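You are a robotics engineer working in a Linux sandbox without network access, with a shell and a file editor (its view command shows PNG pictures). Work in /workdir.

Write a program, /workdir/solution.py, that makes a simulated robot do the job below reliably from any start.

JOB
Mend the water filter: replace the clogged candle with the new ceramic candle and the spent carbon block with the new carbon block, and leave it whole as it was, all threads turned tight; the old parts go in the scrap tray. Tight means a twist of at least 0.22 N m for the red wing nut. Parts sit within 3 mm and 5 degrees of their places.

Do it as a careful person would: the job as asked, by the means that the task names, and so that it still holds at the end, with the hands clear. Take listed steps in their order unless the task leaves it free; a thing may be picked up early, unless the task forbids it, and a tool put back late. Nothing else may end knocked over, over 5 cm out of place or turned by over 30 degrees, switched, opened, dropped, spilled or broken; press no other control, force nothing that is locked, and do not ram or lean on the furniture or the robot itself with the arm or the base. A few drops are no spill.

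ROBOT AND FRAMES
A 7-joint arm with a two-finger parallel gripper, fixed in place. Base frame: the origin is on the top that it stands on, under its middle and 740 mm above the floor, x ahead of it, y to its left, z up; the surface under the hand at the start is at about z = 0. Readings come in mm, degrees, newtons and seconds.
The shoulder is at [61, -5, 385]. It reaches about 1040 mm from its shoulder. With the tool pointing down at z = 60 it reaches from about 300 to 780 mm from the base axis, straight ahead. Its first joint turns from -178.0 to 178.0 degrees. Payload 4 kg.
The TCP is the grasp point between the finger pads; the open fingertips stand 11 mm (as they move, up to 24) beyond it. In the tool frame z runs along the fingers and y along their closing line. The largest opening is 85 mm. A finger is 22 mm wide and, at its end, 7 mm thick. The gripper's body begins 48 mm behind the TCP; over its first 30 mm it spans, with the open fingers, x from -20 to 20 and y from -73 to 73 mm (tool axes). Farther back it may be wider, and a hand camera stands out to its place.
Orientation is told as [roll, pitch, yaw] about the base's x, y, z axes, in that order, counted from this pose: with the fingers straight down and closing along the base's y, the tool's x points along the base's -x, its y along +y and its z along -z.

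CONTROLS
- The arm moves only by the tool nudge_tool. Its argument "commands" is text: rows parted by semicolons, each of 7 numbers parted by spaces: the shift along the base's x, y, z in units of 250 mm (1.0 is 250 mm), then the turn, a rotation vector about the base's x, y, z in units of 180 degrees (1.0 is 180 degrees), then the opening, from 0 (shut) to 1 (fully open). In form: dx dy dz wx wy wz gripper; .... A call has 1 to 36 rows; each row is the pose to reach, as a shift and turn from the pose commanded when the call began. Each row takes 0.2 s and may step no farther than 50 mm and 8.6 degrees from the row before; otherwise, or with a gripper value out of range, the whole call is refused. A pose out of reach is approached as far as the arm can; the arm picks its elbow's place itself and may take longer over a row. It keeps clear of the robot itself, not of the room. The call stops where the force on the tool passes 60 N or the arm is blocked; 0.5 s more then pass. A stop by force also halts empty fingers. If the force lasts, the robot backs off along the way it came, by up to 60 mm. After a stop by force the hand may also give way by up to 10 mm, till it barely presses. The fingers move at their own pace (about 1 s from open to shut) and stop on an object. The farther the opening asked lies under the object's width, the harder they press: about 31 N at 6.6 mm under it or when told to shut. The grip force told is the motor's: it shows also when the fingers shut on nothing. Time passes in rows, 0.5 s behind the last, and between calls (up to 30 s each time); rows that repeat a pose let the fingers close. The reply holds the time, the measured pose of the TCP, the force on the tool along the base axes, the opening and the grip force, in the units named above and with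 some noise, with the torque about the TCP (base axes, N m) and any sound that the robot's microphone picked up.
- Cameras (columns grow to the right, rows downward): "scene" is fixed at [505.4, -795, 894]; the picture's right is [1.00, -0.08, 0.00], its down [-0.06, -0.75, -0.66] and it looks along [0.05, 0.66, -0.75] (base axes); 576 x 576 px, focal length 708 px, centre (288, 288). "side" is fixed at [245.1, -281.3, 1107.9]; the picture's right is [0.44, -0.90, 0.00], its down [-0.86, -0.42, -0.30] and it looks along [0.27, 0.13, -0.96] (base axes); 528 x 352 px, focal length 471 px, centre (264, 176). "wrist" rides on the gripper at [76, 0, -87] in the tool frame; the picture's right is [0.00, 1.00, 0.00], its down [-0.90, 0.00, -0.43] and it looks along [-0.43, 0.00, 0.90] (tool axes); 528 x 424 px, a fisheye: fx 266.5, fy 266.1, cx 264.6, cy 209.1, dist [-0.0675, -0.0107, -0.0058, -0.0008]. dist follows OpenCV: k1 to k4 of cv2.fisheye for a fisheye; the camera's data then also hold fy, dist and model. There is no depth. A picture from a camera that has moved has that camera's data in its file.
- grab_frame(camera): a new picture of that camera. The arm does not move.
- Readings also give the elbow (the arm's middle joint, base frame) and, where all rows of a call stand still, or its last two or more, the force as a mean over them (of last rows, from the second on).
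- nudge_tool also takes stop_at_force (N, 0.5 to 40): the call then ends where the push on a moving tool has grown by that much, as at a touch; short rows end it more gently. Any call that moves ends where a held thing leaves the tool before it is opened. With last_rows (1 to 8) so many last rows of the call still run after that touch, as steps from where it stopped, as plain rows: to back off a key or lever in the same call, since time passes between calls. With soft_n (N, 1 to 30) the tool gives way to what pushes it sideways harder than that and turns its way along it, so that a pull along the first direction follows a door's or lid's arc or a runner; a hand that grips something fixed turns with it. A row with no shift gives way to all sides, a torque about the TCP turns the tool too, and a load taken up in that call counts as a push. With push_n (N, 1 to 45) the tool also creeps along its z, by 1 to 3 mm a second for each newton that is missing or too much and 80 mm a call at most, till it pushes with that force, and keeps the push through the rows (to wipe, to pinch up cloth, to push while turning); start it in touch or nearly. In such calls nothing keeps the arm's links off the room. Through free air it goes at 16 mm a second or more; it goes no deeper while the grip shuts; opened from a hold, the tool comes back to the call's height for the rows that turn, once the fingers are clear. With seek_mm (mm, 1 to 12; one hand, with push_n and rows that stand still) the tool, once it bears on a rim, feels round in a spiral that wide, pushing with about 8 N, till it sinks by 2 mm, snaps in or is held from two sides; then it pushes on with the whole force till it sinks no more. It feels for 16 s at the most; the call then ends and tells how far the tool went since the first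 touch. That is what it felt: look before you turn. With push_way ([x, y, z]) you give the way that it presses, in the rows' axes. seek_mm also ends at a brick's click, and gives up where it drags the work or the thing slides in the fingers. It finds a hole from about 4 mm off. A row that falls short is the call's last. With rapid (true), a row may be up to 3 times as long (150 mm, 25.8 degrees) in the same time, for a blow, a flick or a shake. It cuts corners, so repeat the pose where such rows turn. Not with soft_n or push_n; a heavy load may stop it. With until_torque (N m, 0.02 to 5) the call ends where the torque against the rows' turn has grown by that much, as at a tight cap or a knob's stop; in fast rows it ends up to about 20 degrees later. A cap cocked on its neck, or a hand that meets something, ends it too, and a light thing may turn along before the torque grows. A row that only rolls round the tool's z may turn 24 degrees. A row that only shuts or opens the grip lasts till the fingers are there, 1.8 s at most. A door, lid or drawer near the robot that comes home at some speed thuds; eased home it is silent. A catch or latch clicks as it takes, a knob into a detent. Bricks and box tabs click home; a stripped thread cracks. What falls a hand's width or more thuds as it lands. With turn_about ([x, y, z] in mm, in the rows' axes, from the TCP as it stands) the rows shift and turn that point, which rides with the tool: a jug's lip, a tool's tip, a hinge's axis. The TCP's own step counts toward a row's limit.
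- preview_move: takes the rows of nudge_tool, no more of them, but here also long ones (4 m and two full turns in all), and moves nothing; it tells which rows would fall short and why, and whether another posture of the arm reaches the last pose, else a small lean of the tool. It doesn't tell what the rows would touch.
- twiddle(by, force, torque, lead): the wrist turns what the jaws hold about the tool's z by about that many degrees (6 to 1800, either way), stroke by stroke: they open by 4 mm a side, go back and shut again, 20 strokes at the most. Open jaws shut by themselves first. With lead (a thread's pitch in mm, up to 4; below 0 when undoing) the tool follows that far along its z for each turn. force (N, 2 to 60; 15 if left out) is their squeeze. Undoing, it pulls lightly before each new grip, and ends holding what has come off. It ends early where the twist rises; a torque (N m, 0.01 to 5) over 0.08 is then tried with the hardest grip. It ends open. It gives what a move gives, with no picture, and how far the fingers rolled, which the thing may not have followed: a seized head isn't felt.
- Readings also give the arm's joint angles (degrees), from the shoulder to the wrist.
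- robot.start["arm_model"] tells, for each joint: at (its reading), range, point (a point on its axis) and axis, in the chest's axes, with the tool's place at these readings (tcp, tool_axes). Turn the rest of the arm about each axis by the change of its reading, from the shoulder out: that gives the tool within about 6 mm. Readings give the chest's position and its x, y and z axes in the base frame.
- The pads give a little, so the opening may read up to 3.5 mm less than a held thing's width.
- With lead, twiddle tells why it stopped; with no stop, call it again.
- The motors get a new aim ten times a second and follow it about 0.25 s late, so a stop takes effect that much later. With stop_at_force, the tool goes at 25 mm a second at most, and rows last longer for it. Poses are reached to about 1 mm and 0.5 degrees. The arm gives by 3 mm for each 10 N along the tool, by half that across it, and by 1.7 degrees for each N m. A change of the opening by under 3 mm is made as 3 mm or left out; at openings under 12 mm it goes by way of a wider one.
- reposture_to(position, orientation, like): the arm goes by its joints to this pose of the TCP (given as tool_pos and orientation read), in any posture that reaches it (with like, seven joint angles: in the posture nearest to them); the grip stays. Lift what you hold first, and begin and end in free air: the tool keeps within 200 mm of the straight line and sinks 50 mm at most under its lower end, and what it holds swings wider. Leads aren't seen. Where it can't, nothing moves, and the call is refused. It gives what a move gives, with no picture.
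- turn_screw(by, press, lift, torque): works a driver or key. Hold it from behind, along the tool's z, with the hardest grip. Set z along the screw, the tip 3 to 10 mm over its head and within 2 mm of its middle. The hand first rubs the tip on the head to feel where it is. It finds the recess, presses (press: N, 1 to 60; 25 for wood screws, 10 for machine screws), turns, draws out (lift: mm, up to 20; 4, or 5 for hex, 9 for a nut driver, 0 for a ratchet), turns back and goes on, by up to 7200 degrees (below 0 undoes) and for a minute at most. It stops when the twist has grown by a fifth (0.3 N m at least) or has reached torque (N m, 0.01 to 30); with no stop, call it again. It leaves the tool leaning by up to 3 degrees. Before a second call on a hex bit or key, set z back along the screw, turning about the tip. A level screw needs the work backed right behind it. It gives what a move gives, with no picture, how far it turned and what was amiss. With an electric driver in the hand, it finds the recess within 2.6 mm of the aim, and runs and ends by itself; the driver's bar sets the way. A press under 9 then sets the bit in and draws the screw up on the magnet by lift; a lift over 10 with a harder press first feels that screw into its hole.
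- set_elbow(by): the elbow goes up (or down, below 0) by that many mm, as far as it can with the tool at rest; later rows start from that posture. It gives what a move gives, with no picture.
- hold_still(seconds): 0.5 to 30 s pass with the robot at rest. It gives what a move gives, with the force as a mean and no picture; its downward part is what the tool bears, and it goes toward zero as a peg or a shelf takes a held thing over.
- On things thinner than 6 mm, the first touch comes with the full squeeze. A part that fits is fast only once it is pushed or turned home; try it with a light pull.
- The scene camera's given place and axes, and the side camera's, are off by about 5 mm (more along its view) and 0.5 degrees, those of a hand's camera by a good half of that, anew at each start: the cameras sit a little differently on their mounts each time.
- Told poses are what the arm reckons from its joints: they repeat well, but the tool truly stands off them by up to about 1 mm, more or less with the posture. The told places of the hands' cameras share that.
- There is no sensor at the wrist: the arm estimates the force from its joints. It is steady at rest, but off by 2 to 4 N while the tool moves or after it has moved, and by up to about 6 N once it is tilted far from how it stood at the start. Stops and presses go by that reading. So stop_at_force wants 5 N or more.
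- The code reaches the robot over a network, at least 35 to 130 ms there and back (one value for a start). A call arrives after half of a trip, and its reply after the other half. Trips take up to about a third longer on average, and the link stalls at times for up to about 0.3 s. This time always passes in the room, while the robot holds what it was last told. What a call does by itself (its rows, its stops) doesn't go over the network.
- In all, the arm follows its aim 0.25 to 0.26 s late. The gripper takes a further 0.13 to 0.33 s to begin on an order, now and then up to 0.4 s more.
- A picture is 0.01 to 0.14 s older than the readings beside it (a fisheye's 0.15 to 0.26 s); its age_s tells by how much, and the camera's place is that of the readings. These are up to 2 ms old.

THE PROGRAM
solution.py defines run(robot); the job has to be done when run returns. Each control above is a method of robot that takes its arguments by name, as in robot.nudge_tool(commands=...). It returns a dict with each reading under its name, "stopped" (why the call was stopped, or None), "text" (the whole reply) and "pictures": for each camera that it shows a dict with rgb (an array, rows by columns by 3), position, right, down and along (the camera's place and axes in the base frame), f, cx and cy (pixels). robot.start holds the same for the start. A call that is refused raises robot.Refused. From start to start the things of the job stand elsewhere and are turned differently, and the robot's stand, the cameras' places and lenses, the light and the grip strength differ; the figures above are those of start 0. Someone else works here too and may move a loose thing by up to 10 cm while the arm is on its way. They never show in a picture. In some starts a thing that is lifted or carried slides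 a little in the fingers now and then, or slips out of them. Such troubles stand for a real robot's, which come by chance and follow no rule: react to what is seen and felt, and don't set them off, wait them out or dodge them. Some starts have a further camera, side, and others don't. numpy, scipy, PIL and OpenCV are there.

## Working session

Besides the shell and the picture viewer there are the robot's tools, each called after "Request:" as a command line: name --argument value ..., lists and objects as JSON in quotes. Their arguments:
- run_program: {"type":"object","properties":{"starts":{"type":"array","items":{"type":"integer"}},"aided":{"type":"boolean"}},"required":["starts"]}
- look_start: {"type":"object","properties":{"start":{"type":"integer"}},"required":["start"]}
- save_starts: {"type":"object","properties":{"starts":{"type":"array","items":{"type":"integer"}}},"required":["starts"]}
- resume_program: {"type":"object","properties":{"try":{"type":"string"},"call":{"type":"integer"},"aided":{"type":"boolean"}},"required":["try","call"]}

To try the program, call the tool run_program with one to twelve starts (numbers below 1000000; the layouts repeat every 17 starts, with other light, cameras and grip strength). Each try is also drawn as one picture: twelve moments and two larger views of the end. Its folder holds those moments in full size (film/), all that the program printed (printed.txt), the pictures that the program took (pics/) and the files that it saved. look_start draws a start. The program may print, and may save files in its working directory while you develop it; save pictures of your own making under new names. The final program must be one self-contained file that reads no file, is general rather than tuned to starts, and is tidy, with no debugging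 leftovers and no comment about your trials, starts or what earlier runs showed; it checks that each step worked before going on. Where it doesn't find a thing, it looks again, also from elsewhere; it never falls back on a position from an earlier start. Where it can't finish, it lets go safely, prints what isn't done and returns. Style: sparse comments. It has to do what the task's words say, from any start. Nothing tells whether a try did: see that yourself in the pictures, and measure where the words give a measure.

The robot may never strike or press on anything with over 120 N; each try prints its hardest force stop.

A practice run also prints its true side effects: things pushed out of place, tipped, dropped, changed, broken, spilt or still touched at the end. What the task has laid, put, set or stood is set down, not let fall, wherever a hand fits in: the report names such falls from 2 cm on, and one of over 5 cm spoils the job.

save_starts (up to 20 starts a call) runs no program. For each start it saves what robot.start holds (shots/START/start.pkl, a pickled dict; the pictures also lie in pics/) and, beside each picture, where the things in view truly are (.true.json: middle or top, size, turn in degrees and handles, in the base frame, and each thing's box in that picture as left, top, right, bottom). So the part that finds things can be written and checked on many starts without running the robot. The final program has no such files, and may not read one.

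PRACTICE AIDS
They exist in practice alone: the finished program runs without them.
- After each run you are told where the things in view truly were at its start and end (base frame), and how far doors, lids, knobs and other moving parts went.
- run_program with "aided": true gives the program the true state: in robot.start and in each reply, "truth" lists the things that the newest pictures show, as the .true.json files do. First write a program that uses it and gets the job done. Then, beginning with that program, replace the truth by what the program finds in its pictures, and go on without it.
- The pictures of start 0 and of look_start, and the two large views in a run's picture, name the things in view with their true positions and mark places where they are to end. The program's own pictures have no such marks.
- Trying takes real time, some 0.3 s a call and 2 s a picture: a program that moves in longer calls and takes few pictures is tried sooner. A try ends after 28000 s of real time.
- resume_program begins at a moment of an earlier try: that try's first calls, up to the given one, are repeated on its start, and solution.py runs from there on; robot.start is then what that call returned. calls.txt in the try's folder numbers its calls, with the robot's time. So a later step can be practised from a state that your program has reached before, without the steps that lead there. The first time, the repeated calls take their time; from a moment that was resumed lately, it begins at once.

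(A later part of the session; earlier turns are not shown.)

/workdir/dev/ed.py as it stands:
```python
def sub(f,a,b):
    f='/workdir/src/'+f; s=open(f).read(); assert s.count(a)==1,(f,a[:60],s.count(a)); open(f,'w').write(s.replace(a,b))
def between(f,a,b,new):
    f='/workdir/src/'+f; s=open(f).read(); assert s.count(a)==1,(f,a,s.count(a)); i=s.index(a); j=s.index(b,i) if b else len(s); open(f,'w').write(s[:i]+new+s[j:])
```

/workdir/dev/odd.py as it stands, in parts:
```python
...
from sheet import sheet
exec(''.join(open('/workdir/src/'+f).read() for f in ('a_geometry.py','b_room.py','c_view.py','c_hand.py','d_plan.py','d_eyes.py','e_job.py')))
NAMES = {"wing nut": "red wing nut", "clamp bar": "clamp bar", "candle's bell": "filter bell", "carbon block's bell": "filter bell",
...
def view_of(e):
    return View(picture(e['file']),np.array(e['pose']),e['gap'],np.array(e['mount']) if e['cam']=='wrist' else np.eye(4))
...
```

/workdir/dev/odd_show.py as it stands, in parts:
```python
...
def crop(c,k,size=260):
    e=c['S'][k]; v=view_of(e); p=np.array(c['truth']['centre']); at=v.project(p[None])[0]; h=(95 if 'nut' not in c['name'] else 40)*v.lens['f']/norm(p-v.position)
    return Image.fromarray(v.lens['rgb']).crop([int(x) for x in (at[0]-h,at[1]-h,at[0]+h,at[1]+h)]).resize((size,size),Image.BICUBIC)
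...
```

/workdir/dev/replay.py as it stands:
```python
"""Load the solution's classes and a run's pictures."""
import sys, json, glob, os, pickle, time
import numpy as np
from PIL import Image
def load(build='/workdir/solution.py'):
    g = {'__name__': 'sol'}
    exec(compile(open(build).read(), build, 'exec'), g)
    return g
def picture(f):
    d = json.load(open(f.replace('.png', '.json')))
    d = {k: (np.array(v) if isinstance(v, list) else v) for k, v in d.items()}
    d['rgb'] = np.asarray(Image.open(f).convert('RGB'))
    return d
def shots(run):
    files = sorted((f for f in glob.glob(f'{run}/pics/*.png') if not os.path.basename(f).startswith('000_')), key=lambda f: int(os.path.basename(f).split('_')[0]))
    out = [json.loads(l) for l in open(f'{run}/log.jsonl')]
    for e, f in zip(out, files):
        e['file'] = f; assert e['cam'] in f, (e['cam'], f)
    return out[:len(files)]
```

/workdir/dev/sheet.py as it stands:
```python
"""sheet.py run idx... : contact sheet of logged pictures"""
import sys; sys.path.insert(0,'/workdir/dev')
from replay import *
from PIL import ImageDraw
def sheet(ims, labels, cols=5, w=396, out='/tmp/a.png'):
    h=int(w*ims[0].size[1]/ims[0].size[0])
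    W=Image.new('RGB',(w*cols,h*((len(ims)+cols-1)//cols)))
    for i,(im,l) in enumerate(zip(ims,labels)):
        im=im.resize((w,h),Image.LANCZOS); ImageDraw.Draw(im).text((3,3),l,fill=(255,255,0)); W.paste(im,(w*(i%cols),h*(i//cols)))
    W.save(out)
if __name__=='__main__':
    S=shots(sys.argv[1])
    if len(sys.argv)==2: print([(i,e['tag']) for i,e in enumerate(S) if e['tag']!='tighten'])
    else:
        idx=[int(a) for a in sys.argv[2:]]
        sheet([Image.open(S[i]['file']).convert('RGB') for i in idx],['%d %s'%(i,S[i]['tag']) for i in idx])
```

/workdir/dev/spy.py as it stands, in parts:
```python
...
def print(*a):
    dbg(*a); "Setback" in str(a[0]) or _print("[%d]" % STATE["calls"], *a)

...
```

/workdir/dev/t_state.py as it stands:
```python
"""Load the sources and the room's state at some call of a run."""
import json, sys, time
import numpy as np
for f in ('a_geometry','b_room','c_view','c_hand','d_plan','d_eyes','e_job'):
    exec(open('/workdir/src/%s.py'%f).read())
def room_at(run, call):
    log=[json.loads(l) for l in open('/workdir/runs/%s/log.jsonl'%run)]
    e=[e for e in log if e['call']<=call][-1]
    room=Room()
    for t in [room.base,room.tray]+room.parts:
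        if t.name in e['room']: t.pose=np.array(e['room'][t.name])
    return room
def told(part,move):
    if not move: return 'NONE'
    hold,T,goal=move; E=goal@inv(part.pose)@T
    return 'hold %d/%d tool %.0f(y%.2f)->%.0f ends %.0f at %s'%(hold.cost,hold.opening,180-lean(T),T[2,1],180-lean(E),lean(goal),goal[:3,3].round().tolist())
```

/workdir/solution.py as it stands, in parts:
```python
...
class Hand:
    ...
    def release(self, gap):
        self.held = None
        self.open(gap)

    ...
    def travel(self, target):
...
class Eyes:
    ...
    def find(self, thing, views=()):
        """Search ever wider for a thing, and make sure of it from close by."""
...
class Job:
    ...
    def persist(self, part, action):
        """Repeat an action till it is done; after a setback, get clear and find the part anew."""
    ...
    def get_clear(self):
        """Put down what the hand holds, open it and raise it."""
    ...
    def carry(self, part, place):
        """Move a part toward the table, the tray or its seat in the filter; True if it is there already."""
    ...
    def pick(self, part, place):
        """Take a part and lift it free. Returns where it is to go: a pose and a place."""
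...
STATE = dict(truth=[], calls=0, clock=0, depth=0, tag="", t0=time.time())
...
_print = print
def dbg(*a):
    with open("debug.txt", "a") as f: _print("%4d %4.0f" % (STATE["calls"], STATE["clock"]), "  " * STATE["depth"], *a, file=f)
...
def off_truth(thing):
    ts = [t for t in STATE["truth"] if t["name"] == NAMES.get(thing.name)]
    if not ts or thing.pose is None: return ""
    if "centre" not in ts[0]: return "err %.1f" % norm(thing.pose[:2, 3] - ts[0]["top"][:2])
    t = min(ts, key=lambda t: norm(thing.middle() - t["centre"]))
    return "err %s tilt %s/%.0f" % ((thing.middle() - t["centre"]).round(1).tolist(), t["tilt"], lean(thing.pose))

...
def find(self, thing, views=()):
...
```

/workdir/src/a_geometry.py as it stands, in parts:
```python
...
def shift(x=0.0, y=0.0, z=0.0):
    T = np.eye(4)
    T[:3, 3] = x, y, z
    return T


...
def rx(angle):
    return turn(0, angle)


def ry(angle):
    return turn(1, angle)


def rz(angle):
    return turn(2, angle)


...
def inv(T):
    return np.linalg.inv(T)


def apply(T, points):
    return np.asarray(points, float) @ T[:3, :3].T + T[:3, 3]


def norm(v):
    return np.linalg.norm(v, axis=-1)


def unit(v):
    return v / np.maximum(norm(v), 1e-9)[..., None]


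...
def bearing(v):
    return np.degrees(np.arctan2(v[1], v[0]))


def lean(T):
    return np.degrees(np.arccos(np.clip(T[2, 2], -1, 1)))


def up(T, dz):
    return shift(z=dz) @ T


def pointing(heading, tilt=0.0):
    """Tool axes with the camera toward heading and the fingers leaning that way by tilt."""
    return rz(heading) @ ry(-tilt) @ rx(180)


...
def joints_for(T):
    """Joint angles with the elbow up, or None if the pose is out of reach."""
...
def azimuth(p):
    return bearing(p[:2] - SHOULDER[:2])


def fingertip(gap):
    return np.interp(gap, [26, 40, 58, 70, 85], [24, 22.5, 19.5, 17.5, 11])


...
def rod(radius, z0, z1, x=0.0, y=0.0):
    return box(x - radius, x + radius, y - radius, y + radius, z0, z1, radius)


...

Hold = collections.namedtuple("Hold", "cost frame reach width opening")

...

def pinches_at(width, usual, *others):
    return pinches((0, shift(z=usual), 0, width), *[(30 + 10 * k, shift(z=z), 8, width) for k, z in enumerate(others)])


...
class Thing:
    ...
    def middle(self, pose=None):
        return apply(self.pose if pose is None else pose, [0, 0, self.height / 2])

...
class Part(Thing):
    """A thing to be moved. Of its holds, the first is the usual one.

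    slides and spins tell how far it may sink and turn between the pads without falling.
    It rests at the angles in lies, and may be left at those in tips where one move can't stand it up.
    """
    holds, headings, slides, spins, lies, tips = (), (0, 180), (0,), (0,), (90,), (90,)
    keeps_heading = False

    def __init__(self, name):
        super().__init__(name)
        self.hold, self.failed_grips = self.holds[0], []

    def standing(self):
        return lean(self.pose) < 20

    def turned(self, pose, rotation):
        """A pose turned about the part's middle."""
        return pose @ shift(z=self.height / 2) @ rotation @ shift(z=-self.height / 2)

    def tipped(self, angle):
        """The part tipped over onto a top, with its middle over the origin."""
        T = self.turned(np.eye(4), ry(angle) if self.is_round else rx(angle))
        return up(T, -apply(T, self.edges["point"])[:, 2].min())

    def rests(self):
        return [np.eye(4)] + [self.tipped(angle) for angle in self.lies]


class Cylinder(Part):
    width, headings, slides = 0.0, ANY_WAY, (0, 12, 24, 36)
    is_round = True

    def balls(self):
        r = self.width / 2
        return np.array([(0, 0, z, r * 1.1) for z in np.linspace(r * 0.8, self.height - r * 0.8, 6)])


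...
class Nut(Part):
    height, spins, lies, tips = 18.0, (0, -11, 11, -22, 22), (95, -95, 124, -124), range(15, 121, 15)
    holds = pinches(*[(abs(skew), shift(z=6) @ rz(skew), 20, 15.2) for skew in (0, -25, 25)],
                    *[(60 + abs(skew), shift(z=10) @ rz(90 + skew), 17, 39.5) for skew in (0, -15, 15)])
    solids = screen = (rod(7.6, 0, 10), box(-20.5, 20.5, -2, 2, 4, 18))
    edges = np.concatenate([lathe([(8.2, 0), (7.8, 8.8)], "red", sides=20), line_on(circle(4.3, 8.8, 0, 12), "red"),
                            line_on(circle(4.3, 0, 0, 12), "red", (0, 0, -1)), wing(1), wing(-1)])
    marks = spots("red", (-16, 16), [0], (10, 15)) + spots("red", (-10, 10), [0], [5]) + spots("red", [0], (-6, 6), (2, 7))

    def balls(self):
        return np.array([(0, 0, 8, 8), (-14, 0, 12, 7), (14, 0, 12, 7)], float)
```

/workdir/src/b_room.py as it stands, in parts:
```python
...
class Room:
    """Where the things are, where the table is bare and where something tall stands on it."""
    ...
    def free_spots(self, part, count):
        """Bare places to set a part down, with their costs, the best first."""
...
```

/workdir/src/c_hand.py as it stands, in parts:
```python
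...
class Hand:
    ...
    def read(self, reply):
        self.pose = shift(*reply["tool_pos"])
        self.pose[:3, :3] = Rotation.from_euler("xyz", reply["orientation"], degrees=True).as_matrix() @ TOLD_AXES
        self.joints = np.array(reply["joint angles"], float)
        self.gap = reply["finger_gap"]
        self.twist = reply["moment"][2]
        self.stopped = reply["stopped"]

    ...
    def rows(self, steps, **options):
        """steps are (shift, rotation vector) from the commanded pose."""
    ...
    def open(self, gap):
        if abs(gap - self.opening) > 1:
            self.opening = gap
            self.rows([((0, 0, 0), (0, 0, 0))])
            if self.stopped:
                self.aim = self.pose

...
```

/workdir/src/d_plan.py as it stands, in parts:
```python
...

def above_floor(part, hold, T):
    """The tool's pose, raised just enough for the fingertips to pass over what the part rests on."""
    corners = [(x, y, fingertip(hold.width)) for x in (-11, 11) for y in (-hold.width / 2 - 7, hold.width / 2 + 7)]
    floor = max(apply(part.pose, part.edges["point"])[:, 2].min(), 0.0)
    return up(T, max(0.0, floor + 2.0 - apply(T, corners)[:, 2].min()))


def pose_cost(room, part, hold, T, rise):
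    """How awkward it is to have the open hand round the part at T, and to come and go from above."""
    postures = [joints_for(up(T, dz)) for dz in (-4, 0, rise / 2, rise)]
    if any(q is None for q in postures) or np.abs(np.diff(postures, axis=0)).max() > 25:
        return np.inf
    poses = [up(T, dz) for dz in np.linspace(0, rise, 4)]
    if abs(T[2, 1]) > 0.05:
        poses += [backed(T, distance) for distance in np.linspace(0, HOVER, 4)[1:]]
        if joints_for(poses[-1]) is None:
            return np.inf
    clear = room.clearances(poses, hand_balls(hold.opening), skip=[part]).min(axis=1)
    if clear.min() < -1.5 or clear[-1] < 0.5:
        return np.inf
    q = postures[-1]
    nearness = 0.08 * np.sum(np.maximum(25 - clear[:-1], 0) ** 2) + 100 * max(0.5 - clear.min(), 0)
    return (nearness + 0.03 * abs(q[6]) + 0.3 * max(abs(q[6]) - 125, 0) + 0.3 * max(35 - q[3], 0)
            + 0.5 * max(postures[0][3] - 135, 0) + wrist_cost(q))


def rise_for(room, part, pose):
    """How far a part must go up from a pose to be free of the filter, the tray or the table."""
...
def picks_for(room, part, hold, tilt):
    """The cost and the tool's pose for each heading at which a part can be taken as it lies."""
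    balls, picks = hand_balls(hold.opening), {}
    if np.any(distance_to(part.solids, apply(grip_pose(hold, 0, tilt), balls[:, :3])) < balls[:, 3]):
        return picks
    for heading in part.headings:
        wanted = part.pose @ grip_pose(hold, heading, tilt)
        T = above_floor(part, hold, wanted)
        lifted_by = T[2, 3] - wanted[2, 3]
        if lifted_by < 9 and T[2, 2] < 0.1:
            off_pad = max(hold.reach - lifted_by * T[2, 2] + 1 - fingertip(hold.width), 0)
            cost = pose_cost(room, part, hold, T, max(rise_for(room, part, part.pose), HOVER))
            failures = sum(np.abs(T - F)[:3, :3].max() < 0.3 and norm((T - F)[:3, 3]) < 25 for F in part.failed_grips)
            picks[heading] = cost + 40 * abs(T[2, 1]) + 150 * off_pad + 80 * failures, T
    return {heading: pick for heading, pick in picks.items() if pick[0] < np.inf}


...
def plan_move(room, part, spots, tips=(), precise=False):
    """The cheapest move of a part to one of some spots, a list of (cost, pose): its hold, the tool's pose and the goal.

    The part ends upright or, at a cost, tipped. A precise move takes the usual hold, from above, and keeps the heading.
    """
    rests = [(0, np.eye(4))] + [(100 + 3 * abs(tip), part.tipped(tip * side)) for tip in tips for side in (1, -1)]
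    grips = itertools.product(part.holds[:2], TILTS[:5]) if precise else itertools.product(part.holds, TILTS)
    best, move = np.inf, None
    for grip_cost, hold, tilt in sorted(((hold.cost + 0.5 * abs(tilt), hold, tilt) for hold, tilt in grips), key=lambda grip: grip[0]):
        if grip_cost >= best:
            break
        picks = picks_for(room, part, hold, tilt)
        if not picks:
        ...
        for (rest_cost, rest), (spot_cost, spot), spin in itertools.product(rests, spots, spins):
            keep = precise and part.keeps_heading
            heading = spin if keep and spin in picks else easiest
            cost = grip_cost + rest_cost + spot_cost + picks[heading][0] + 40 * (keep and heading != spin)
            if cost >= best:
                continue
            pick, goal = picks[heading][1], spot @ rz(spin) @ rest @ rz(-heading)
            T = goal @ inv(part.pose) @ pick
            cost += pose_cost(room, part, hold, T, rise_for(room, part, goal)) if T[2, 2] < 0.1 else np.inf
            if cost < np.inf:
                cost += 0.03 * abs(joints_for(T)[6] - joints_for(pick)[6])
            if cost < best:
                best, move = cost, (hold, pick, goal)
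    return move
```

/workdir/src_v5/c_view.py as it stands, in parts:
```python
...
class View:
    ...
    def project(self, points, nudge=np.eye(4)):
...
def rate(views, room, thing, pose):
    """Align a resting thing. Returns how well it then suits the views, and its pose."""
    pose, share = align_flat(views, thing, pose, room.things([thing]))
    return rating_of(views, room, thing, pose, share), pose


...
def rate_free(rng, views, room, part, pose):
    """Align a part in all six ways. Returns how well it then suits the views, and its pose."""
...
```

```bash
cd /workdir && for s in 141 142 144 145 146 150; do echo "== $s"; grep "plan wing nut\|Setback.*nut\|INJECT wing\|LANDED wing\|Stopped\|RESULT wing" runs/031_start$s/debug.txt | cut -c1-170 | head -24; done
```

```text
== 141
 138  318    INJECT wing nut row 0/11 height 45 at [582.1, -131.8, 207.4]2
 138  318  Setback: the wing nut slipped out.
 143  322  LANDED wing nut ([592.0, -257.0, 7.0], 124, [-6.0, 19.0]) base [45.0, -128.0, 7.0]
 159  359  RESULT wing nut ok [591.5, -256.6, 6.2] 124 ([592.0, -257.0, 7.0], 124)
 159  359    plan wing nut table ((hold60,[596.1, -258.3, 26.5]166,[518.0, -307.5, 6.9]60),table)
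 197  456    plan wing nut table ((hold60,[523.2, -280.4, 27.1]155,[520.0, -304.5, 4.0]30),table)
 207  485  Setback: the fingers missed the wing nut.
 226  525    plan wing nut table ((hold75,[507.5, -291.8, 29.1]165,[517.8, -303.9, 4.0]30),table)
 236  563  Setback: the fingers missed the wing nut.
 253  612    plan wing nut table ((hold75,[497.6, -291.2, 26.8]126,[500.0, -300.0, 0.0]),table)
 263  637  Setback: the fingers missed the wing nut.
 280  679    plan wing nut table ((hold75,[491.0, -310.1, 26.7]125,[500.0, -320.0, 0.0]),table)
 290  704  Setback: the fingers missed the wing nut.
 309  748    plan wing nut table ((hold75,[494.3, -331.8, 26.9]132,[500.0, -320.0, 0.0]),table)
 320  773  Setback: the fingers missed the wing nut.
 339  814    plan wing nut table ((hold75,[505.5, -346.4, 25.5]124,[500.0, -340.0, 0.0]),table)
 349  845  Setback: the fingers missed the wing nut.
 366  892    plan wing nut table ((hold75,[520.9, -360.0, 23.4]116,[500.0, -340.0, 0.0]),table)
 376  922  Setback: the fingers missed the wing nut.
 394  970    plan wing nut table ((hold75,[539.0, -365.7, 27.1]140,[500.0, -360.0, 0.0]),table)
 405  993  Setback: the fingers missed the wing nut.
 424 1033    plan wing nut table ((hold75,[556.2, -357.1, 28.3]158,[498.4, -361.6, 2.1]15),table)
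 433 1058  Setback: the fingers missed the wing nut.
 451 1098    plan wing nut table ((hold75,[561.9, -353.2, 27.9]162,[496.8, -345.5, 5.7]45),table)
== 142
 138  310  Setback: the wing nut slipped out.
 171  390    INJECT wing nut row 2/8 height 40 at [411.3, -148.7, 199.6]
 171  390  Setback: the wing nut slipped out.
 175  394  LANDED wing nut ([94.0, -134.0, 9.0], 0, [0.0, 18.0]) base [-178.0, -247.0, 9.0]
 282  686  RESULT wing nut ok [94.6, -134.2, 10.6] 4 ([94.0, -134.0, 9.0], 0)
 771 1639    plan wing nut filter ((hold75,[98.8, -144.3, 29.2]140,[300.0, -260.0, 0.0]),table)
 784 1657  Setback: the fingers missed the wing nut.
 855 1820  Stopped: the wing nut cannot be reached at put back the wing nut.
== 144
 708 1334    plan wing nut filter ((hold0,[620.3, -200.1, 26.0],[419.9, -259.0, 169.0]),filter)
 724 1357    INJECT wing nut row 12/15 height 50 at [436.1, -259.3, 216.0]
 724 1357  Setback: the wing nut slipped out.
 729 1361  LANDED wing nut ([428.0, -231.0, 38.0], 91, [23.0, 53.0]) base [-20.0, 21.0, 38.0]
 748 1406  RESULT wing nut WRONG [423.2, -246.2, 45.2] 75 ([428.0, -231.0, 38.0], 91)
 748 1406  Stopped: the wing nut cannot be reached at put back the wing nut.
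== 145
 135  318    INJECT wing nut row 0/11 height 40 at [576.2, -137.1, 206.0]2
 135  318  Setback: the wing nut slipped out.
 140  323  LANDED wing nut ([570.0, -138.0, 38.0], 95, [23.0, 52.0]) base [-10.0, -21.0, 38.0]
 156  366  RESULT wing nut WRONG [560.7, -149.5, 49.7] 97 ([570.0, -138.0, 38.0], 95)
 156  366  Stopped: the wing nut cannot be reached at take off the wing nut.
== 146
 225  516    INJECT wing nut row 2/16 height 35 at [703.1, -164.8, 193.0]
 225  516  Setback: the wing nut slipped out.
 231  522  LANDED wing nut ([716.0, -155.0, 38.0], 91, [23.0, 53.0]) base [75.0, -38.0, 38.0]
 279  631  RESULT wing nut WRONG [714.4, -153.7, 48.9] 94 ([716.0, -155.0, 38.0], 91)
 279  631  Stopped: the wing nut cannot be reached at take off the wing nut.
 437  922  Stopped: the spent carbon block cannot be reached at scrap the spent carbon block.
== 150
 726 1410    plan wing nut filter ((hold0,[559.8, -60.0, 26.0],[423.0, -180.6, 169.0]),filter)
 749 1457    plan wing nut filter ((hold75,[666.3, -83.2, 28.6]154,[660.0, -77.7, 2.1]15),table)
 760 1483  Setback: the fingers missed the wing nut.
 778 1524    plan wing nut filter ((hold60,[656.8, -82.4, 25.3]176,[583.9, -73.2, 6.9]60),table)
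 818 1610    plan wing nut filter ((hold60,[569.3, -93.0, 27.1]155,[583.2, -76.8, 4.0]30),table)
 827 1642  Setback: the fingers missed the wing nut.
 844 1688    plan wing nut filter ((hold60,[569.2, -84.4, 25.4]175,[582.2, -76.1, 4.0]30),table)
 853 1713  Setback: the fingers missed the wing nut.
 871 1751    plan wing nut filter ((hold60,[564.2, -86.8, 25.3]176,[586.1, -73.9, 7.7]75),table)
 909 1841    plan wing nut filter ((hold60,[572.2, -86.5, 25.3]176,[583.9, -73.2, 6.9]60),table)
 956 1949    plan wing nut filter ((hold0,[586.0, -69.0, 26.0],[423.0, -180.6, 169.0]),filter)
 971 1977    INJECT wing nut row 3/10 height 125 at [559.3, -103.3, 123.4]
 971 1977  Setback: the wing nut slipped out.
 976 1982  LANDED wing nut ([561.0, -78.0, 7.0], 124, [-6.0, 19.0]) base [10.0, 172.0, 7.0]
 993 2020  RESULT wing nut ok [561.0, -77.8, 6.2] 124 ([561.0, -78.0, 7.0], 124)
 993 2020    plan wing nut filter ((hold60,[560.4, -72.8, 26.5]166,[563.9, -66.8, 6.9]60),table)
1033 2115    plan wing nut filter ((hold60,[560.7, -73.1, 26.5]166,[563.9, -66.8, 6.9]60),table)
1070 2206    plan wing nut filter ((hold60,[560.3, -73.1, 26.5]166,[563.9, -66.8, 6.9]60),table)
1106 2295    plan wing nut filter ((hold60,[560.0, -73.9, 26.5]166,[563.9, -66.8, 6.9]60),table)
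1143 2393    plan wing nut filter ((hold75,[543.0, -40.0, 24.8]123,[560.0, -60.0, 0.0]),table)
1153 2418  Setback: the fingers missed the wing nut.
1153 2418  Stopped: it went wrong too often at put back the wing nut.
```

```bash
cd /workdir && awk '$1>=380 && $1<=760' runs/031_start149/debug.txt | grep "plan \|Setback\|INJECT\|LANDED\|Stopped\|RESULT\|!!" | cut -c1-170 | head -50; grep -n "force stop\|passed 60\|60 N" runs/031_start149/calls.log | cut -c1-300 | head
```

```text
 393  726    plan spent carbon block tray ((hold0,[474.7, -119.2, 116.0]170,[591.3, -345.0, 4.0]),tray)
 417  757    plan new carbon block filter ((hold0,[306.1, 103.4, 86.0]170,[474.7, -119.2, 30.0]),filter)
 434  783    !! ['heard: thud']
 434  783    INJECT new carbon block row 2/8 height 150 at [359.9, 67.9, 155.1]5
 434  783  Setback: the new carbon block slipped out.
 438  786  LANDED new carbon block ([461.0, -22.0, 20.0], 90, [-6.0, 46.0]) base [9.0, 85.0, 20.0]
 457  835  RESULT new carbon block ok [460.1, -21.1, 20.4] 90 ([461.0, -22.0, 20.0], 90)
 457  835    plan new carbon block filter ((hold95,[425.9, -6.6, 28.3]170,[340.0, -166.5, 20.4]90),table)
 463  853  Setback: the hand met something on its way to the new carbon block.
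 484  905    plan new carbon block filter ((hold95,[424.7, -6.3, 28.4],[313.2, -266.3, 20.4]90),table)
 492  934  Setback: the hand met something on its way to the new carbon block.
 513  995    plan new carbon block filter ((hold95,[426.1, -6.7, 28.3]170,[340.0, -166.5, 20.4]90),table)
 520 1014  Setback: the hand met something on its way to the new carbon block.
 542 1067    plan new carbon block filter ((hold95,[424.8, -6.0, 28.4],[313.2, -266.3, 20.4]90),table)
 549 1094  Setback: the hand met something on its way to the new carbon block.
 570 1154    plan new carbon block filter ((hold95,[426.0, -6.8, 28.3]170,[340.0, -166.5, 20.4]90),table)
 576 1172  Setback: the hand met something on its way to the new carbon block.
 597 1224    plan new carbon block filter ((hold95,[424.8, -6.1, 28.4],[313.2, -266.3, 20.4]90),table)
 605 1253  Setback: the hand met something on its way to the new carbon block.
 627 1314    plan new carbon block filter ((hold95,[426.0, -6.6, 28.3]170,[340.0, -166.5, 20.4]90),table)
 633 1332  Setback: the hand met something on its way to the new carbon block.
 654 1384    plan new carbon block filter ((hold95,[424.8, -6.2, 28.4],[313.2, -266.3, 20.4]90),table)
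 661 1412  Setback: the hand met something on its way to the new carbon block.
 683 1474    plan new carbon block filter ((hold95,[426.1, -6.6, 28.3]170,[340.0, -166.5, 20.4]90),table)
 689 1491  Setback: the hand met something on its way to the new carbon block.
 709 1541    plan new carbon block filter ((hold95,[424.9, -6.0, 28.4],[313.2, -266.3, 20.4]90),table)
 717 1569  Setback: the hand met something on its way to the new carbon block.
 737 1628    plan new carbon block filter ((hold95,[426.0, -6.7, 28.3]170,[340.0, -166.5, 20.4]90),table)
 744 1647  Setback: the hand met something on its way to the new carbon block.
 744 1647  Stopped: it went wrong too often at fit the new carbon block.
 747 1652    plan candle's bell filter ((hold0,[440.2, -280.2, 106.0],[368.7, -77.2, 30.0]),filter)
445:549 nudge 1093.5 [424.7,-5.7,45.3] [0.0,0.1,-23.0] [0.7,0.6,1.8] [0.02,0.25,0.1] 50.0 0.0 j=[-2, 48, -2, 122, 7, 10, 152] stopped in row 8: the force on the tool passed its limit at 60 N (the readings are from after the stop); the commanded pose is now the measured one
```

```bash
cd /workdir && show(){ awk -v a=$2 -v b=$3 '$1>=a && $1<=b' runs/031_start$1/calls.log | cut -d' ' -f1,2,4,5,6,8,9 ; }; for c in "141 203 207" "141 232 236" "150 823 827" "150 849 853" "150 756 760" "142 780 784"; do echo "== $c"; show $c; done; echo; awk '$1>=726 && $1<=920' runs/031_start150/debug.txt | grep -v "guesses\|examine\|get_clear\|carry\|-> (" | cut -c1-150
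```

```text
== 141 203 207
203 nudge [523.4,-280.3,26.8] [-0.1,25.0,71.3] [-0.3,2.0,1.6] 64.0 0.1
204 hold_ [523.3,-280.4,27.1] [-0.1,25.0,71.3] [-0.3,2.0,1.5] 64.0 0.1
206 nudge [523.3,-280.4,26.7] [-0.2,25.0,71.3] [-1.6,1.7,1.1] 13.2 25.6
207 nudge [523.3,-280.4,26.6] [-0.2,25.0,71.3] [-1.5,1.6,0.6] 63.6 0.0
== 141 232 236
232 hold_ [506.8,-291.9,28.9] [3.7,-15.1,-52.2] [-1.3,0.0,-0.5] 63.6 0.2
233 hold_ [506.7,-291.9,28.8] [3.7,-15.1,-52.2] [-1.2,0.0,-0.5] 63.6 0.1
235 nudge [507.7,-291.4,31.1] [3.7,-15.2,-52.2] [-0.7,2.3,3.8] 26.8 25.7
236 nudge [507.5,-291.3,31.1] [3.7,-15.1,-52.2] [0.0,1.2,-0.8] 63.6 0.1
== 150 823 827
823 nudge [569.0,-93.7,27.0] [0.0,25.1,-124.3] [2.8,-1.2,1.2] 63.2 0.1
824 hold_ [568.8,-93.5,27.1] [0.0,25.1,-124.3] [2.7,-1.3,1.3] 63.2 0.0
826 nudge [569.9,-95.5,30.3] [0.4,24.8,-124.4] [2.7,-3.3,6.3] 28.8 25.2
827 nudge [569.5,-95.1,30.3] [0.1,24.9,-124.4] [2.8,-0.6,0.8] 63.6 0.1
== 150 849 853
849 nudge [569.7,-84.6,25.7] [0.1,-5.0,63.7] [1.6,-1.0,1.6] 63.6 0.1
850 hold_ [569.6,-84.6,25.4] [0.1,-5.0,63.7] [1.5,-0.9,1.5] 63.6 0.1
852 nudge [571.4,-85.9,31.4] [0.5,-5.1,63.8] [-1.0,-1.4,10.9] 26.0 26.6
853 nudge [571.0,-85.9,31.4] [0.6,-5.1,63.8] [1.0,-0.8,0.3] 64.0 0.0
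== 150 756 760
756 hold_ [666.4,-84.0,29.2] [-3.2,-25.7,132.4] [0.3,0.1,1.1] 63.6 0.2
757 hold_ [666.3,-84.0,29.1] [-3.2,-25.7,132.4] [0.4,0.2,1.1] 63.6 0.1
759 nudge [667.0,-84.3,30.2] [-3.3,-25.6,132.4] [1.4,-0.4,3.5] 26.8 26.7
760 nudge [666.4,-83.4,28.8] [-3.3,-25.6,132.4] [1.0,0.5,1.6] 63.6 0.2
== 142 780 784
780 hold_ [100.1,-145.4,29.3] [5.1,-40.0,107.7] [2.4,-1.2,1.5] 63.5 0.0
782 nudge [98.9,-147.3,29.1] [5.1,-40.0,106.1] [1.7,0.6,-0.1] 63.5 0.0
783 nudge [98.9,-147.4,29.0] [5.1,-40.0,106.2] [0.5,-1.1,-1.3] 3.7 34.5
784 nudge [98.9,-147.4,29.0] [5.1,-40.0,106.2] [0.4,-1.0,-1.5] 63.9 0.0

 726 1410      confirm filter base True 0.72 shift [0.3, -0.4] 
 726 1410      confirm clamp bar True 0.78 shift [0.3, -0.2] err [-1.0, 0.1, 0.0] tilt 0/0
 726 1410    check clamp bar 0.00 [423.0, -180.9, 157.0] err [-1.0, 0.1, 0.0] tilt 0/0
 726 1410  -> False
 726 1410  -> True
 726 1410    plan wing nut filter ((hold0,[559.8, -60.0, 26.0],[423.0, -180.6, 169.0]),filter)
 732 1418      confirm wing nut False 0.00 shift [-8.6, 3.7] err [-102.2, 16.0, 1.0] tilt 95/0
 732 1418      find wing nut ()
 749 1457      -> None [655.0, -70.1, 9.1]96 err [-0.8, -0.5, 0.2] tilt 95/96
 749 1457    check wing nut 102.69 [655.0, -70.1, 9.1]96 err [-0.8, -0.5, 0.2] tilt 95/96
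 749 1457    plan wing nut filter ((hold75,[666.3, -83.2, 28.6]154,[660.0, -77.7, 2.1]15),table)
 753 1474      confirm wing nut True 0.44 shift [0.6, 0.1] err [-0.6, -0.7, 0.2] tilt 95/96
 753 1474    check wing nut 0.34 [655.5, -70.0, 9.1]96 err [-0.6, -0.7, 0.2] tilt 95/96
 758 1480    confirm wing nut True 0.42 shift [0.6, -0.1] err [-0.2, -0.9, 0.2] tilt 95/96
 760 1483  Setback: the fingers missed the wing nut.
 762 1487  find wing nut ()
 778 1524  -> None [651.4, -74.5, 11.2]124 err [-0.4, 0.3, -0.8] tilt 124/124
 778 1524    plan wing nut filter ((hold60,[656.8, -82.4, 25.3]176,[583.9, -73.2, 6.9]60),table)
 781 1540      confirm wing nut True 0.51 shift [-0.3, 0.0] err [-0.6, 0.4, -0.8] tilt 124/124
 781 1540    check wing nut 0.21 [651.2, -74.5, 11.2]124 err [-0.6, 0.4, -0.8] tilt 124/124
 785 1544    confirm wing nut True 0.53 shift [-0.0, 0.7] err [-0.7, 1.0, -0.8] tilt 124/124
 789 1549    check_load 0.00 [651.0, -74.7, 66.8]124 err [0.2, 0.1, 0.8] tilt 123/124 grip [-8.3, -0.1, 13.7]60
 792 1560    !! ['the wrist leant on something, up to 10 N']
 795 1562    check_load None 0.00 [584.1, -73.5, 61.0]60 err [0.2, -0.3, -0.5] tilt 59/60 grip [-8.6, -0.1, 14.6]60
 797 1568    feel stop 6.4 above aim
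 800 1571    find wing nut ()
 818 1610    -> None [578.2, -78.4, 8.4]95 err [-0.4, -0.1, -0.3] tilt 95/95
 818 1610  -> False
 818 1610    plan wing nut filter ((hold60,[569.3, -93.0, 27.1]155,[583.2, -76.8, 4.0]30),table)
 821 1632      confirm wing nut True 0.45 shift [0.3, -0.5] err [-0.6, -0.3, -0.3] tilt 95/95
 821 1632    check wing nut 0.28 [578.5, -78.9, 8.4]95 err [-0.6, -0.3, -0.3] tilt 95/95
 825 1637    confirm wing nut True 0.34 shift [0.7, 0.1] err [0.3, -0.3, -0.3] tilt 95/95
 827 1642  Setback: the fingers missed the wing nut.
 829 1646  find wing nut ()
 844 1688  -> None [575.7, -75.0, 8.4]95 err [-0.4, -0.4, -0.3] tilt 95/95
 844 1688    plan wing nut filter ((hold60,[569.2, -84.4, 25.4]175,[582.2, -76.1, 4.0]30),table)
 847 1703      confirm wing nut True 0.48 shift [-1.1, 0.6] err [-0.4, -0.4, -0.3] tilt 95/95
 847 1703    check wing nut 0.10 [574.6, -74.4, 8.4]95 err [-0.4, -0.4, -0.3] tilt 95/95
 851 1709    confirm wing nut True 0.26 shift [-0.1, 0.2] err [0.2, -0.5, -0.3] tilt 95/95
 853 1713  Setback: the fingers missed the wing nut.
 855 1717  find wing nut ()
 871 1751  -> None [571.0, -80.1, 11.2]124 err [-0.3, -0.4, -0.8] tilt 124/124
 871 1751    plan wing nut filter ((hold60,[564.2, -86.8, 25.3]176,[586.1, -73.9, 7.7]75),table)
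 874 1773      confirm wing nut True 0.44 shift [-0.1, -0.2] err [-0.3, -0.6, -0.8] tilt 124/124
 874 1773    check wing nut 0.24 [570.9, -80.3, 11.2]124 err [-0.3, -0.6, -0.8] tilt 124/124
 879 1778    confirm wing nut True 0.38 shift [0.0, 0.1] err [-0.3, -0.5, -0.8] tilt 124/124
 883 1783    check_load 0.00 [570.8, -80.4, 65.9]124 err [-0.5, 0.3, -1.1] tilt 123/124 grip [8.3, -0.0, 14.9]60
 886 1789    check_load None 0.00 [586.2, -73.9, 62.7]75 err [-0.9, -1.0, -0.0] tilt 74/75 grip [8.3, -0.0, 14.9]60
 888 1794    feel stop 6.6 above aim
 891 1797    find wing nut ()
 909 1841    -> None [579.4, -80.3, 11.2]124 err [-0.2, -0.2, -0.8] tilt 124/124
 909 1841  -> False
 909 1841    plan wing nut filter ((hold60,[572.2, -86.5, 25.3]176,[583.9, -73.2, 6.9]60),table)
 912 1858      confirm wing nut True 0.49 shift [0.6, -0.2] err [0.4, -0.4, -0.8] tilt 124/124
 912 1858    check wing nut 0.68 [580.0, -80.5, 11.2]124 err [0.4, -0.4, -0.8] tilt 124/124
 916 1862    confirm wing nut True 0.48 shift [0.1, 0.7] err [0.5, 0.3, -0.8] tilt 124/124
```

```bash
cd /workdir && python3 - <<'EOF'
import glob,re,os
n=0; rows=[]
for d in sorted(glob.glob('runs/0*')):
    k=int(d[5:8])
    if k in (27,29,31) or not os.path.exists(d+'/debug.txt') or not os.path.exists(d+'/calls.log'): continue
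    txt=open(d+'/debug.txt').read()
    if 'INJECT' in txt: continue
    calls={int(l.split()[0]):l for l in open(d+'/calls.log') if l.split()[0].isdigit()}
    if max(calls,default=0)>450: n+=1
    for m in re.finditer(r'^\s*(\d+)\s+\d+\s+Setback: the (.*) slipped out',txt,re.M):
        c=calls.get(int(m[1]),''); w=c.split()
        rows.append((d[5:],m[2],w[1] if w else '',w[3] if w else '','thud' if 'thud' in c else ''))
print(n,len(rows))
for r in rows: print(*r)
EOF
python3 dev/sheet.py runs/031_start149 | tr ')' '\n' | grep -n "pick\|carry" | sed -n 1,5p; grep -n '"call": 46[0-9]\|"call": 45[0-9]' runs/031_start149/log.jsonl | cut -c1-80
```

```text
53 16
022_start20 new carbon block nudge [431.2,121.0,141.6] 
022_start50 candle's bell nudge [383.0,303.0,228.1] 
022_start50 candle's bell nudge [384.3,303.0,250.5] 
022_start50 candle's bell nudge [200.0,338.8,160.7] 
022_start50 clamp bar nudge [259.7,639.3,176.7] 
023_start20 carbon block's bell nudge [580.5,-299.9,159.9] 
023_start60 new candle repos [549.3,-95.1,162.3] 
023_start66 wing nut nudge [320.1,-280.8,53.5] 
026_start219 wing nut nudge [129.9,-303.4,215.2] 
026_start223 candle's bell nudge [391.1,-249.2,231.1] 
026_start60 new carbon block repos [506.9,11.5,234.5] thud
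030_start240 new candle nudge [292.8,-96.8,138.8] 
030_start248 new carbon block hold_ [660.3,38.9,141.4] 
030_start248 clamp bar nudge [540.2,120.3,75.1] 
030_start249 carbon block's bell repos [513.7,-333.5,256.9] 
030_start250 clamp bar nudge [438.4,-165.5,228.6] 
21:, (20, 'carry new candle'
30:, (29, 'carry clamp bar'
35:, (34, "carry candle's bell"
44:, (43, "carry candle's bell"
49:, (48, "carry carbon block's bell"
84:{"tag": "examine new carbon block", "cam": "wrist", "call": 453, "pose": [[0.
85:{"tag": "examine new carbon block", "cam": "wrist", "call": 457, "pose": [[-0
86:{"tag": "check new carbon block", "cam": "wrist", "call": 461, "pose": [[0.90
87:{"tag": "find new carbon block", "cam": "wrist", "call": 469, "pose": [[0.003
```

```bash
cd /workdir && cat > /tmp/roll.py <<'EOF'
exec(open('/workdir/dev/odd.py').read().rsplit("\nif __name__",1)[0])
ims=[]
for run,call in (('031_start150',749),('031_start150',818),('031_start150',844),('031_start141',197),('031_start150',778)):
    S=shots('/workdir/runs/'+run); ks=[k for k,e in enumerate(S) if e['call']<=call][-3:]
    views=[view_of(S[k]) for k in ks]; nxt=S[ks[-1]+1]
    room=Room()
    for t in [room.base,room.tray]+room.parts: t.pose=np.array(nxt['room'][t.name])
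    nut=room.nut; P=nut.pose; out=[]
    for roll in range(-25,26,5):
        T=P@rz(roll); r,T2=rate(views,room,nut,T); out.append('%d:%.2f'%(roll,r))
    best=max((rate_free(np.random.default_rng(0),views,room,nut,P@rz(r)) for r in (-17,0,17)),key=lambda x:x[0])
    T=best[1]; print(run,call,' '.join(out),'| free %.2f lean %.0f roll %.1f mid z %.1f'%(best[0],lean(T),np.degrees(np.arcsin(T[2,0])),nut.middle(T)[2]))
    for k,v in zip(ks,views):
        u,w=v.project(nut.middle()[None])[0]; ims.append(Image.open(S[k]['file']).convert('RGB').crop((u-40,w-32,u+40,w+32)))
sheet(ims[:12],['']*12,cols=6,w=240)
EOF
python3 /tmp/roll.py
```

```text
031_start150 749 -25:0.41 -20:0.47 -15:0.51 -10:0.54 -5:0.59 0:0.61 5:0.57 10:0.49 15:0.44 20:0.40 25:0.37 | free 0.61 lean 96 roll 17.8 mid z 8.2
031_start150 818 -25:0.39 -20:0.42 -15:0.48 -10:0.50 -5:0.54 0:0.56 5:0.59 10:0.61 15:0.63 20:0.60 25:0.55 | free 0.62 lean 96 roll -16.4 mid z 8.2
031_start150 844 -25:0.39 -20:0.44 -15:0.48 -10:0.52 -5:0.55 0:0.55 5:0.57 10:0.60 15:0.63 20:0.60 25:0.55 | free 0.62 lean 95 roll 16.2 mid z 8.1
031_start141 197 -25:0.56 -20:0.59 -15:0.61 -10:0.60 -5:0.59 0:0.56 5:0.51 10:0.47 15:0.45 20:0.41 25:0.35 | free 0.62 lean 94 roll 16.6 mid z 8.5
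031_start150 778 -25:0.39 -20:0.44 -15:0.49 -10:0.53 -5:0.56 0:0.56 5:0.55 10:0.52 15:0.49 20:0.46 25:0.41 | free 0.56 lean 124 roll 0.5 mid z 6.4
```

View /tmp/a.png

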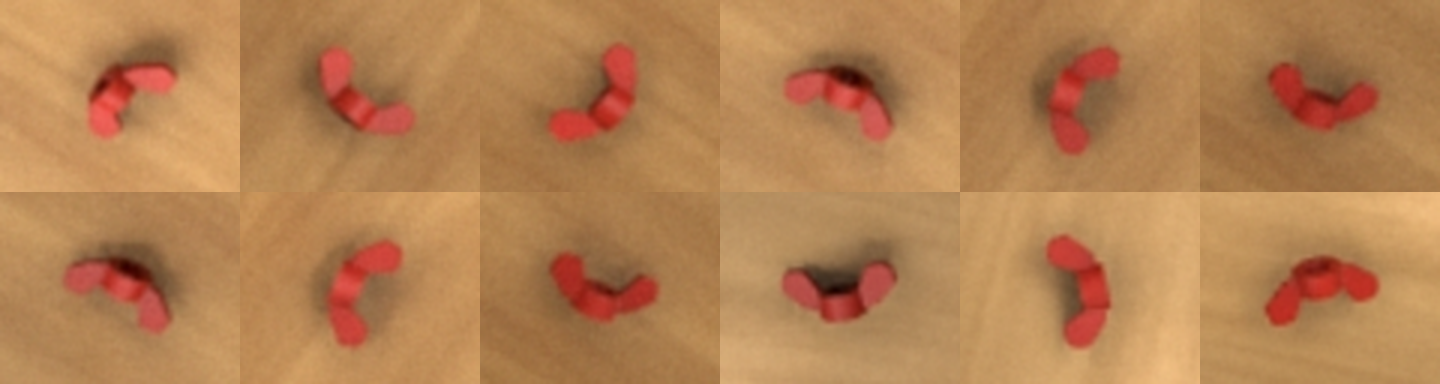

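```bash
cd /workdir && python3 - <<'EOF'
exec(open('dev/ed.py').read())
between('a_geometry.py','Hold = collections.namedtuple','def pinches_at','''Hold = collections.namedtuple("Hold", "cost frame reach width opening headroom")


def pinches(*places, headroom=2.0):
    """Holds from (cost, frame, reach, width), with the fingers wide or barely open.

    They close along the frame's y, and its origin lies by reach beyond the TCP.
    The fingertips keep the headroom over whatever the part rests on.
    """
    return [Hold(cost + more, frame, reach, width, min(width + spare, 85.0), headroom)
            for cost, frame, reach, width in places for more, spare in ((0, 24), (45, 10))]


''')
sub('a_geometry.py','''    It rests at the angles in lies, and may be left at those in tips where one move can't stand it up.
    """
    holds, headings, slides, spins, lies, tips = (), (0, 180), (0,), (0,), (90,), (90,)
''','''    It rests at each (tip, roll) in lies, and may be left at the angles in tips where one move can't stand it up.
    """
    holds, headings, slides, spins, lies, tips = (), (0, 180), (0,), (0,), ((90, 0),), (90,)
''')
between('a_geometry.py','    def tipped(self, angle):','class Cylinder','''    def tipped(self, tip, roll=0):
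        """The part tipped over onto a top, with its middle over the origin."""
        T = self.turned(np.eye(4), ry(tip) if self.is_round else rx(tip) @ rz(roll))
        return up(T, -apply(T, self.edges["point"])[:, 2].min())

    def rests(self):
        return [np.eye(4)] + [self.tipped(*lie) for lie in self.lies]


''')
between('a_geometry.py','    height, spins, lies, tips = 18.0','    solids = screen = (rod(7.6','''    height, spins, tips = 18.0, (0, -11, 11, -22, 22), (15, 30, 40, 60, 75, 90, 120)
    lies = [(side * tip, roll) for side in (1, -1) for tip, roll in ((124, 0), (95, 16.5), (95, -16.5))]
    holds = (pinches(*[(abs(skew), shift(z=6) @ rz(skew), 20, 15.2) for skew in (0, -25, 25)])
             + pinches(*[(60, shift(z=8) @ rz(90 + skew), 13, 40) for skew in (0, -16.5, 16.5)], headroom=-0.7))
''')
sub('d_plan.py','floor + 2.0 - apply','floor + hold.headroom - apply')
sub('d_plan.py','''        if lifted_by < 9 and T[2, 2] < 0.1:
''','''        failures = sum(np.abs(T - F)[:3, :3].max() < 0.3 and norm((T - F)[:3, 3]) < 25 for F in part.failed_grips)
        level = hold.headroom > 0 or abs(T[2, 1]) < 0.1
        if lifted_by < 9 and T[2, 2] < 0.1 and failures < 3 and level:
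''')
sub('d_plan.py','''            failures = sum(np.abs(T - F)[:3, :3].max() < 0.3 and norm((T - F)[:3, 3]) < 25 for F in part.failed_grips)
            picks''','''            picks''')
EOF
python3 - <<'EOF'
exec(open('/workdir/dev/t_state.py').read())
room=room_at('031_start150',821); part=room.nut
for lie in part.lies[:2]:
  for h in range(0,360,60):
    part.pose=shift(578,-78)@rz(h)@part.tipped(*lie)
    t0=time.time();m=plan_move(room,part,room.free_spots(part,24),part.tips);print(lie,h,told(part,m),'%.0fs'%(time.time()-t0))
EOF
```

```text
(124, 0) 0 hold 60/64 tool 24(y0.00)->40 ends 60 at [586.0, -74.0, 7.0] 9s
(124, 0) 60 hold 60/64 tool 34(y0.00)->50 ends 40 at [583.0, -75.0, 5.0] 6s
(124, 0) 120 hold 60/64 tool 44(y0.00)->40 ends 40 at [583.0, -85.0, 5.0] 9s
(124, 0) 180 hold 60/64 tool 54(y0.00)->40 ends 30 at [582.0, -84.0, 4.0] 6s
(124, 0) 240 hold 60/64 tool 54(y0.00)->40 ends 30 at [582.0, -84.0, 4.0] 5s
(124, 0) 300 hold 60/64 tool 14(y0.00)->50 ends 60 at [584.0, -73.0, 7.0] 8s
(95, 16.5) 0 hold 60/64 tool 35(y-0.00)->14 ends 60 at [588.0, -82.0, 7.0] 29s
(95, 16.5) 60 hold 60/64 tool 35(y0.00)->14 ends 60 at [572.0, -82.0, 7.0] 31s
(95, 16.5) 120 hold 60/64 tool 45(y0.00)->15 ends 40 at [576.0, -76.0, 5.0] 21s
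(95, 16.5) 180 hold 60/64 tool 55(y-0.00)->14 ends 30 at [584.0, -81.0, 4.0] 16s
(95, 16.5) 240 hold 60/64 tool 55(y-0.00)->14 ends 30 at [584.0, -81.0, 4.0] 15s
(95, 16.5) 300 hold 60/64 tool 35(y-0.00)->14 ends 60 at [588.0, -82.0, 7.0] 40s
```

```bash
cd /workdir && python3 - <<'EOF'
exec(open('dev/ed.py').read())
between('d_plan.py','def above_floor(part, hold, T):','def pose_cost','''def sunk_by(hold, T, floor):
    """How far the tool must be raised for the fingertips to pass over a floor."""
    corners = [(x, y, fingertip(hold.width)) for x in (-11, 11) for y in (-hold.width / 2 - 7, hold.width / 2 + 7)]
    return max(0.0, floor + hold.headroom - apply(T, corners)[:, 2].min())


def above_floor(part, hold, T):
    """The tool's pose, raised over what the part rests on."""
    return up(T, sunk_by(hold, T, max(apply(part.pose, part.edges["point"])[:, 2].min(), 0.0)))


''')
sub('d_plan.py','''            cost += pose_cost(room, part, hold, T, rise_for(room, part, goal)) if T[2, 2] < 0.1 else np.inf
            if cost < np.inf:
                cost += 0.03 * abs(joints_for(T)[6] - joints_for(pick)[6])
''','''            fall = sunk_by(hold, T, spot[2, 3]) if hold.headroom < 0 else 0.0
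            if T[2, 2] > 0.1 or fall > 8:
                continue
            T = up(T, fall)
            cost += 6 * fall + pose_cost(room, part, hold, T, rise_for(room, part, goal))
            if cost < np.inf:
                cost += 0.03 * abs(joints_for(T)[6] - joints_for(pick)[6])
''')
EOF
python3 - <<'EOF'
exec(open('/workdir/dev/t_state.py').read())
room=room_at('031_start150',821); part=room.nut
for lie in part.lies[:2]:
  for h in range(0,360,60):
    part.pose=shift(578,-78)@rz(h)@part.tipped(*lie)
    t0=time.time();m=plan_move(room,part,room.free_spots(part,24),part.tips);print(lie,h,told(part,m),'fall %.1f'%sunk_by(m[0],m[2]@inv(part.pose)@m[1],0),'%.0fs'%(time.time()-t0))
EOF
```

```text
(124, 0) 0 hold 60/64 tool 24(y0.00)->40 ends 60 at [586.0, -74.0, 7.0] fall 0.2 11s
(124, 0) 60 hold 60/64 tool 34(y0.00)->60 ends 30 at [582.0, -76.0, 4.0] fall 3.1 6s
(124, 0) 120 hold 60/64 tool 44(y0.00)->50 ends 30 at [582.0, -76.0, 4.0] fall 3.4 9s
(124, 0) 180 hold 60/64 tool 54(y0.00)->40 ends 30 at [582.0, -84.0, 4.0] fall 3.2 9s
(124, 0) 240 hold 60/64 tool 54(y0.00)->40 ends 30 at [582.0, -84.0, 4.0] fall 3.2 8s
(124, 0) 300 hold 60/64 tool 14(y0.00)->50 ends 60 at [584.0, -73.0, 7.0] fall 1.0 11s
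(95, 16.5) 0 hold 60/64 tool 35(y-0.00)->46 ends 15 at [581.0, -78.0, 2.0] fall 5.0 8s
(95, 16.5) 60 hold 60/64 tool 35(y0.00)->60 ends 0 at [580.0, -80.0, 0.0] fall 6.1 3s
(95, 16.5) 120 hold 60/64 tool 45(y0.00)->50 ends 0 at [580.0, -80.0, 0.0] fall 6.4 4s
(95, 16.5) 180 hold 60/64 tool 55(y-0.00)->40 ends 0 at [580.0, -80.0, 0.0] fall 6.2 3s
(95, 16.5) 240 hold 60/64 tool 55(y-0.00)->40 ends 0 at [580.0, -80.0, 0.0] fall 6.2 3s
(95, 16.5) 300 hold 60/64 tool 15(y0.00)->52 ends 30 at [581.0, -76.0, 4.0] fall 5.1 14s
```

```bash
cd /workdir && python3 - <<'EOF'
exec(open('dev/ed.py').read())
sub('a_geometry.py','(15, 30, 40, 60, 75, 90, 120)','(15, 30, 40, 95, 124)')
sub('d_plan.py','''            if T[2, 2] > 0.1 or fall > 8:
                continue
            T = up(T, fall)
            cost += 6 * fall + pose_cost(room, part, hold, T, rise_for(room, part, goal))
''','''            cost += 6 * fall + 50 * (lean(goal) > 60) * (1 + goal[:2, 2] @ unit(spot[:2, 3]))
            if T[2, 2] > 0.1 or fall > 8 or cost >= best:
                continue
            T = up(T, fall)
            cost += pose_cost(room, part, hold, T, rise_for(room, part, goal))
''')
sub('d_plan.py','''    The part ends upright or, at a cost, tipped. A precise move takes the usual hold, from above, and keeps the heading.
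''','''    The part ends upright or, at a cost, tipped; one that will stay lying is best left with its top toward the robot.
    A precise move takes the usual hold, from above, and keeps the heading.
''')
EOF
python3 - <<'EOF'
exec(open('/workdir/dev/t_state.py').read())
room=room_at('031_start150',821); part=room.nut
for lie in part.lies[:1]:
  for h in (0,30,300,330):
    part.pose=shift(578,-78)@rz(h)@part.tipped(*lie)
    for k in range(2):
        t0=time.time();m=plan_move(room,part,room.free_spots(part,24),part.tips);print(lie,h,told(part,m),'%.0fs'%(time.time()-t0))
        if lean(m[2])<50: break
        part.pose=m[2] if lean(m[2])>110 else shift(*m[2][:2,3])@rz(bearing(m[2][:2,0]))@part.tipped(95*np.sign(m[2][2,1]),16.5)
EOF
cat > dev/nutdrill.py <<'EOF'


# ================= development only: drop the nut on the table again and again =================
def _run(robot):
    rng = np.random.default_rng(int(np.asarray(robot.start["pictures"]["wrist"]["rgb"], int).sum()))
    job = Job(robot); room, hand, nut = job.room, job.hand, job.room.nut
    job.persist(None, job.eyes.survey)
    job.persist(nut, lambda: job.carry(nut, "table"))
    for n in range(7):
        try:
            def drop():
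                job.pick(nut, "table")
                with contextlib.suppress(Setback):
                    spots = room.free_spots(nut, 8); spot = spots[rng.integers(len(spots))][1]
                    T = up(spot, 75) @ pointing(azimuth(spot[:3, 3]) + rng.uniform(-120, 120), rng.choice([-45, 45, 40, -40]))
                    if joints_for(T) is not None: hand.travel(T)
                hand.release(40); nut.pose = hand.pose @ hand.grip
                return True
            job.persist(nut, drop)
            job.get_clear(); job.eyes.find(nut)
            c0, l0 = STATE["calls"], lean(nut.pose)
            dbg("DRILL start", n, "%.0f" % l0, off_truth(nut))
            job.persist(nut, lambda: job.carry(nut, "table"))
            _print("drill %d: lean %.0f -> %s, %d calls" % (n, l0, off_truth(nut).split("]")[-1], STATE["calls"] - c0))
        except GiveUp as trouble:
            _print("drill %d: %s" % (n, trouble)); return
EOF
sh build.sh dev; cat dev/nutdrill.py >> solution.py; python3 -c "exec(open('solution.py').read())"
```

```text
(124, 0) 0 hold 60/64 tool 24(y0.00)->5 ends 95 at [589.0, -80.0, 8.0] 15s
(124, 0) 0 hold 60/64 tool 35(y-0.00)->46 ends 15 at [581.0, -78.0, 2.0] 5s
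(124, 0) 30 hold 60/64 tool 44(y0.00)->50 ends 30 at [582.0, -76.0, 4.0] 8s
(124, 0) 300 hold 60/64 tool 14(y0.00)->15 ends 95 at [589.0, -80.0, 8.0] 12s
(124, 0) 300 hold 60/64 tool 35(y-0.00)->46 ends 15 at [581.0, -78.0, 2.0] 5s
(124, 0) 330 hold 60/64 tool 14(y0.00)->15 ends 95 at [589.0, -80.0, 8.0] 15s
(124, 0) 330 hold 60/64 tool 35(y-0.00)->46 ends 15 at [581.0, -78.0, 2.0] 5s
```

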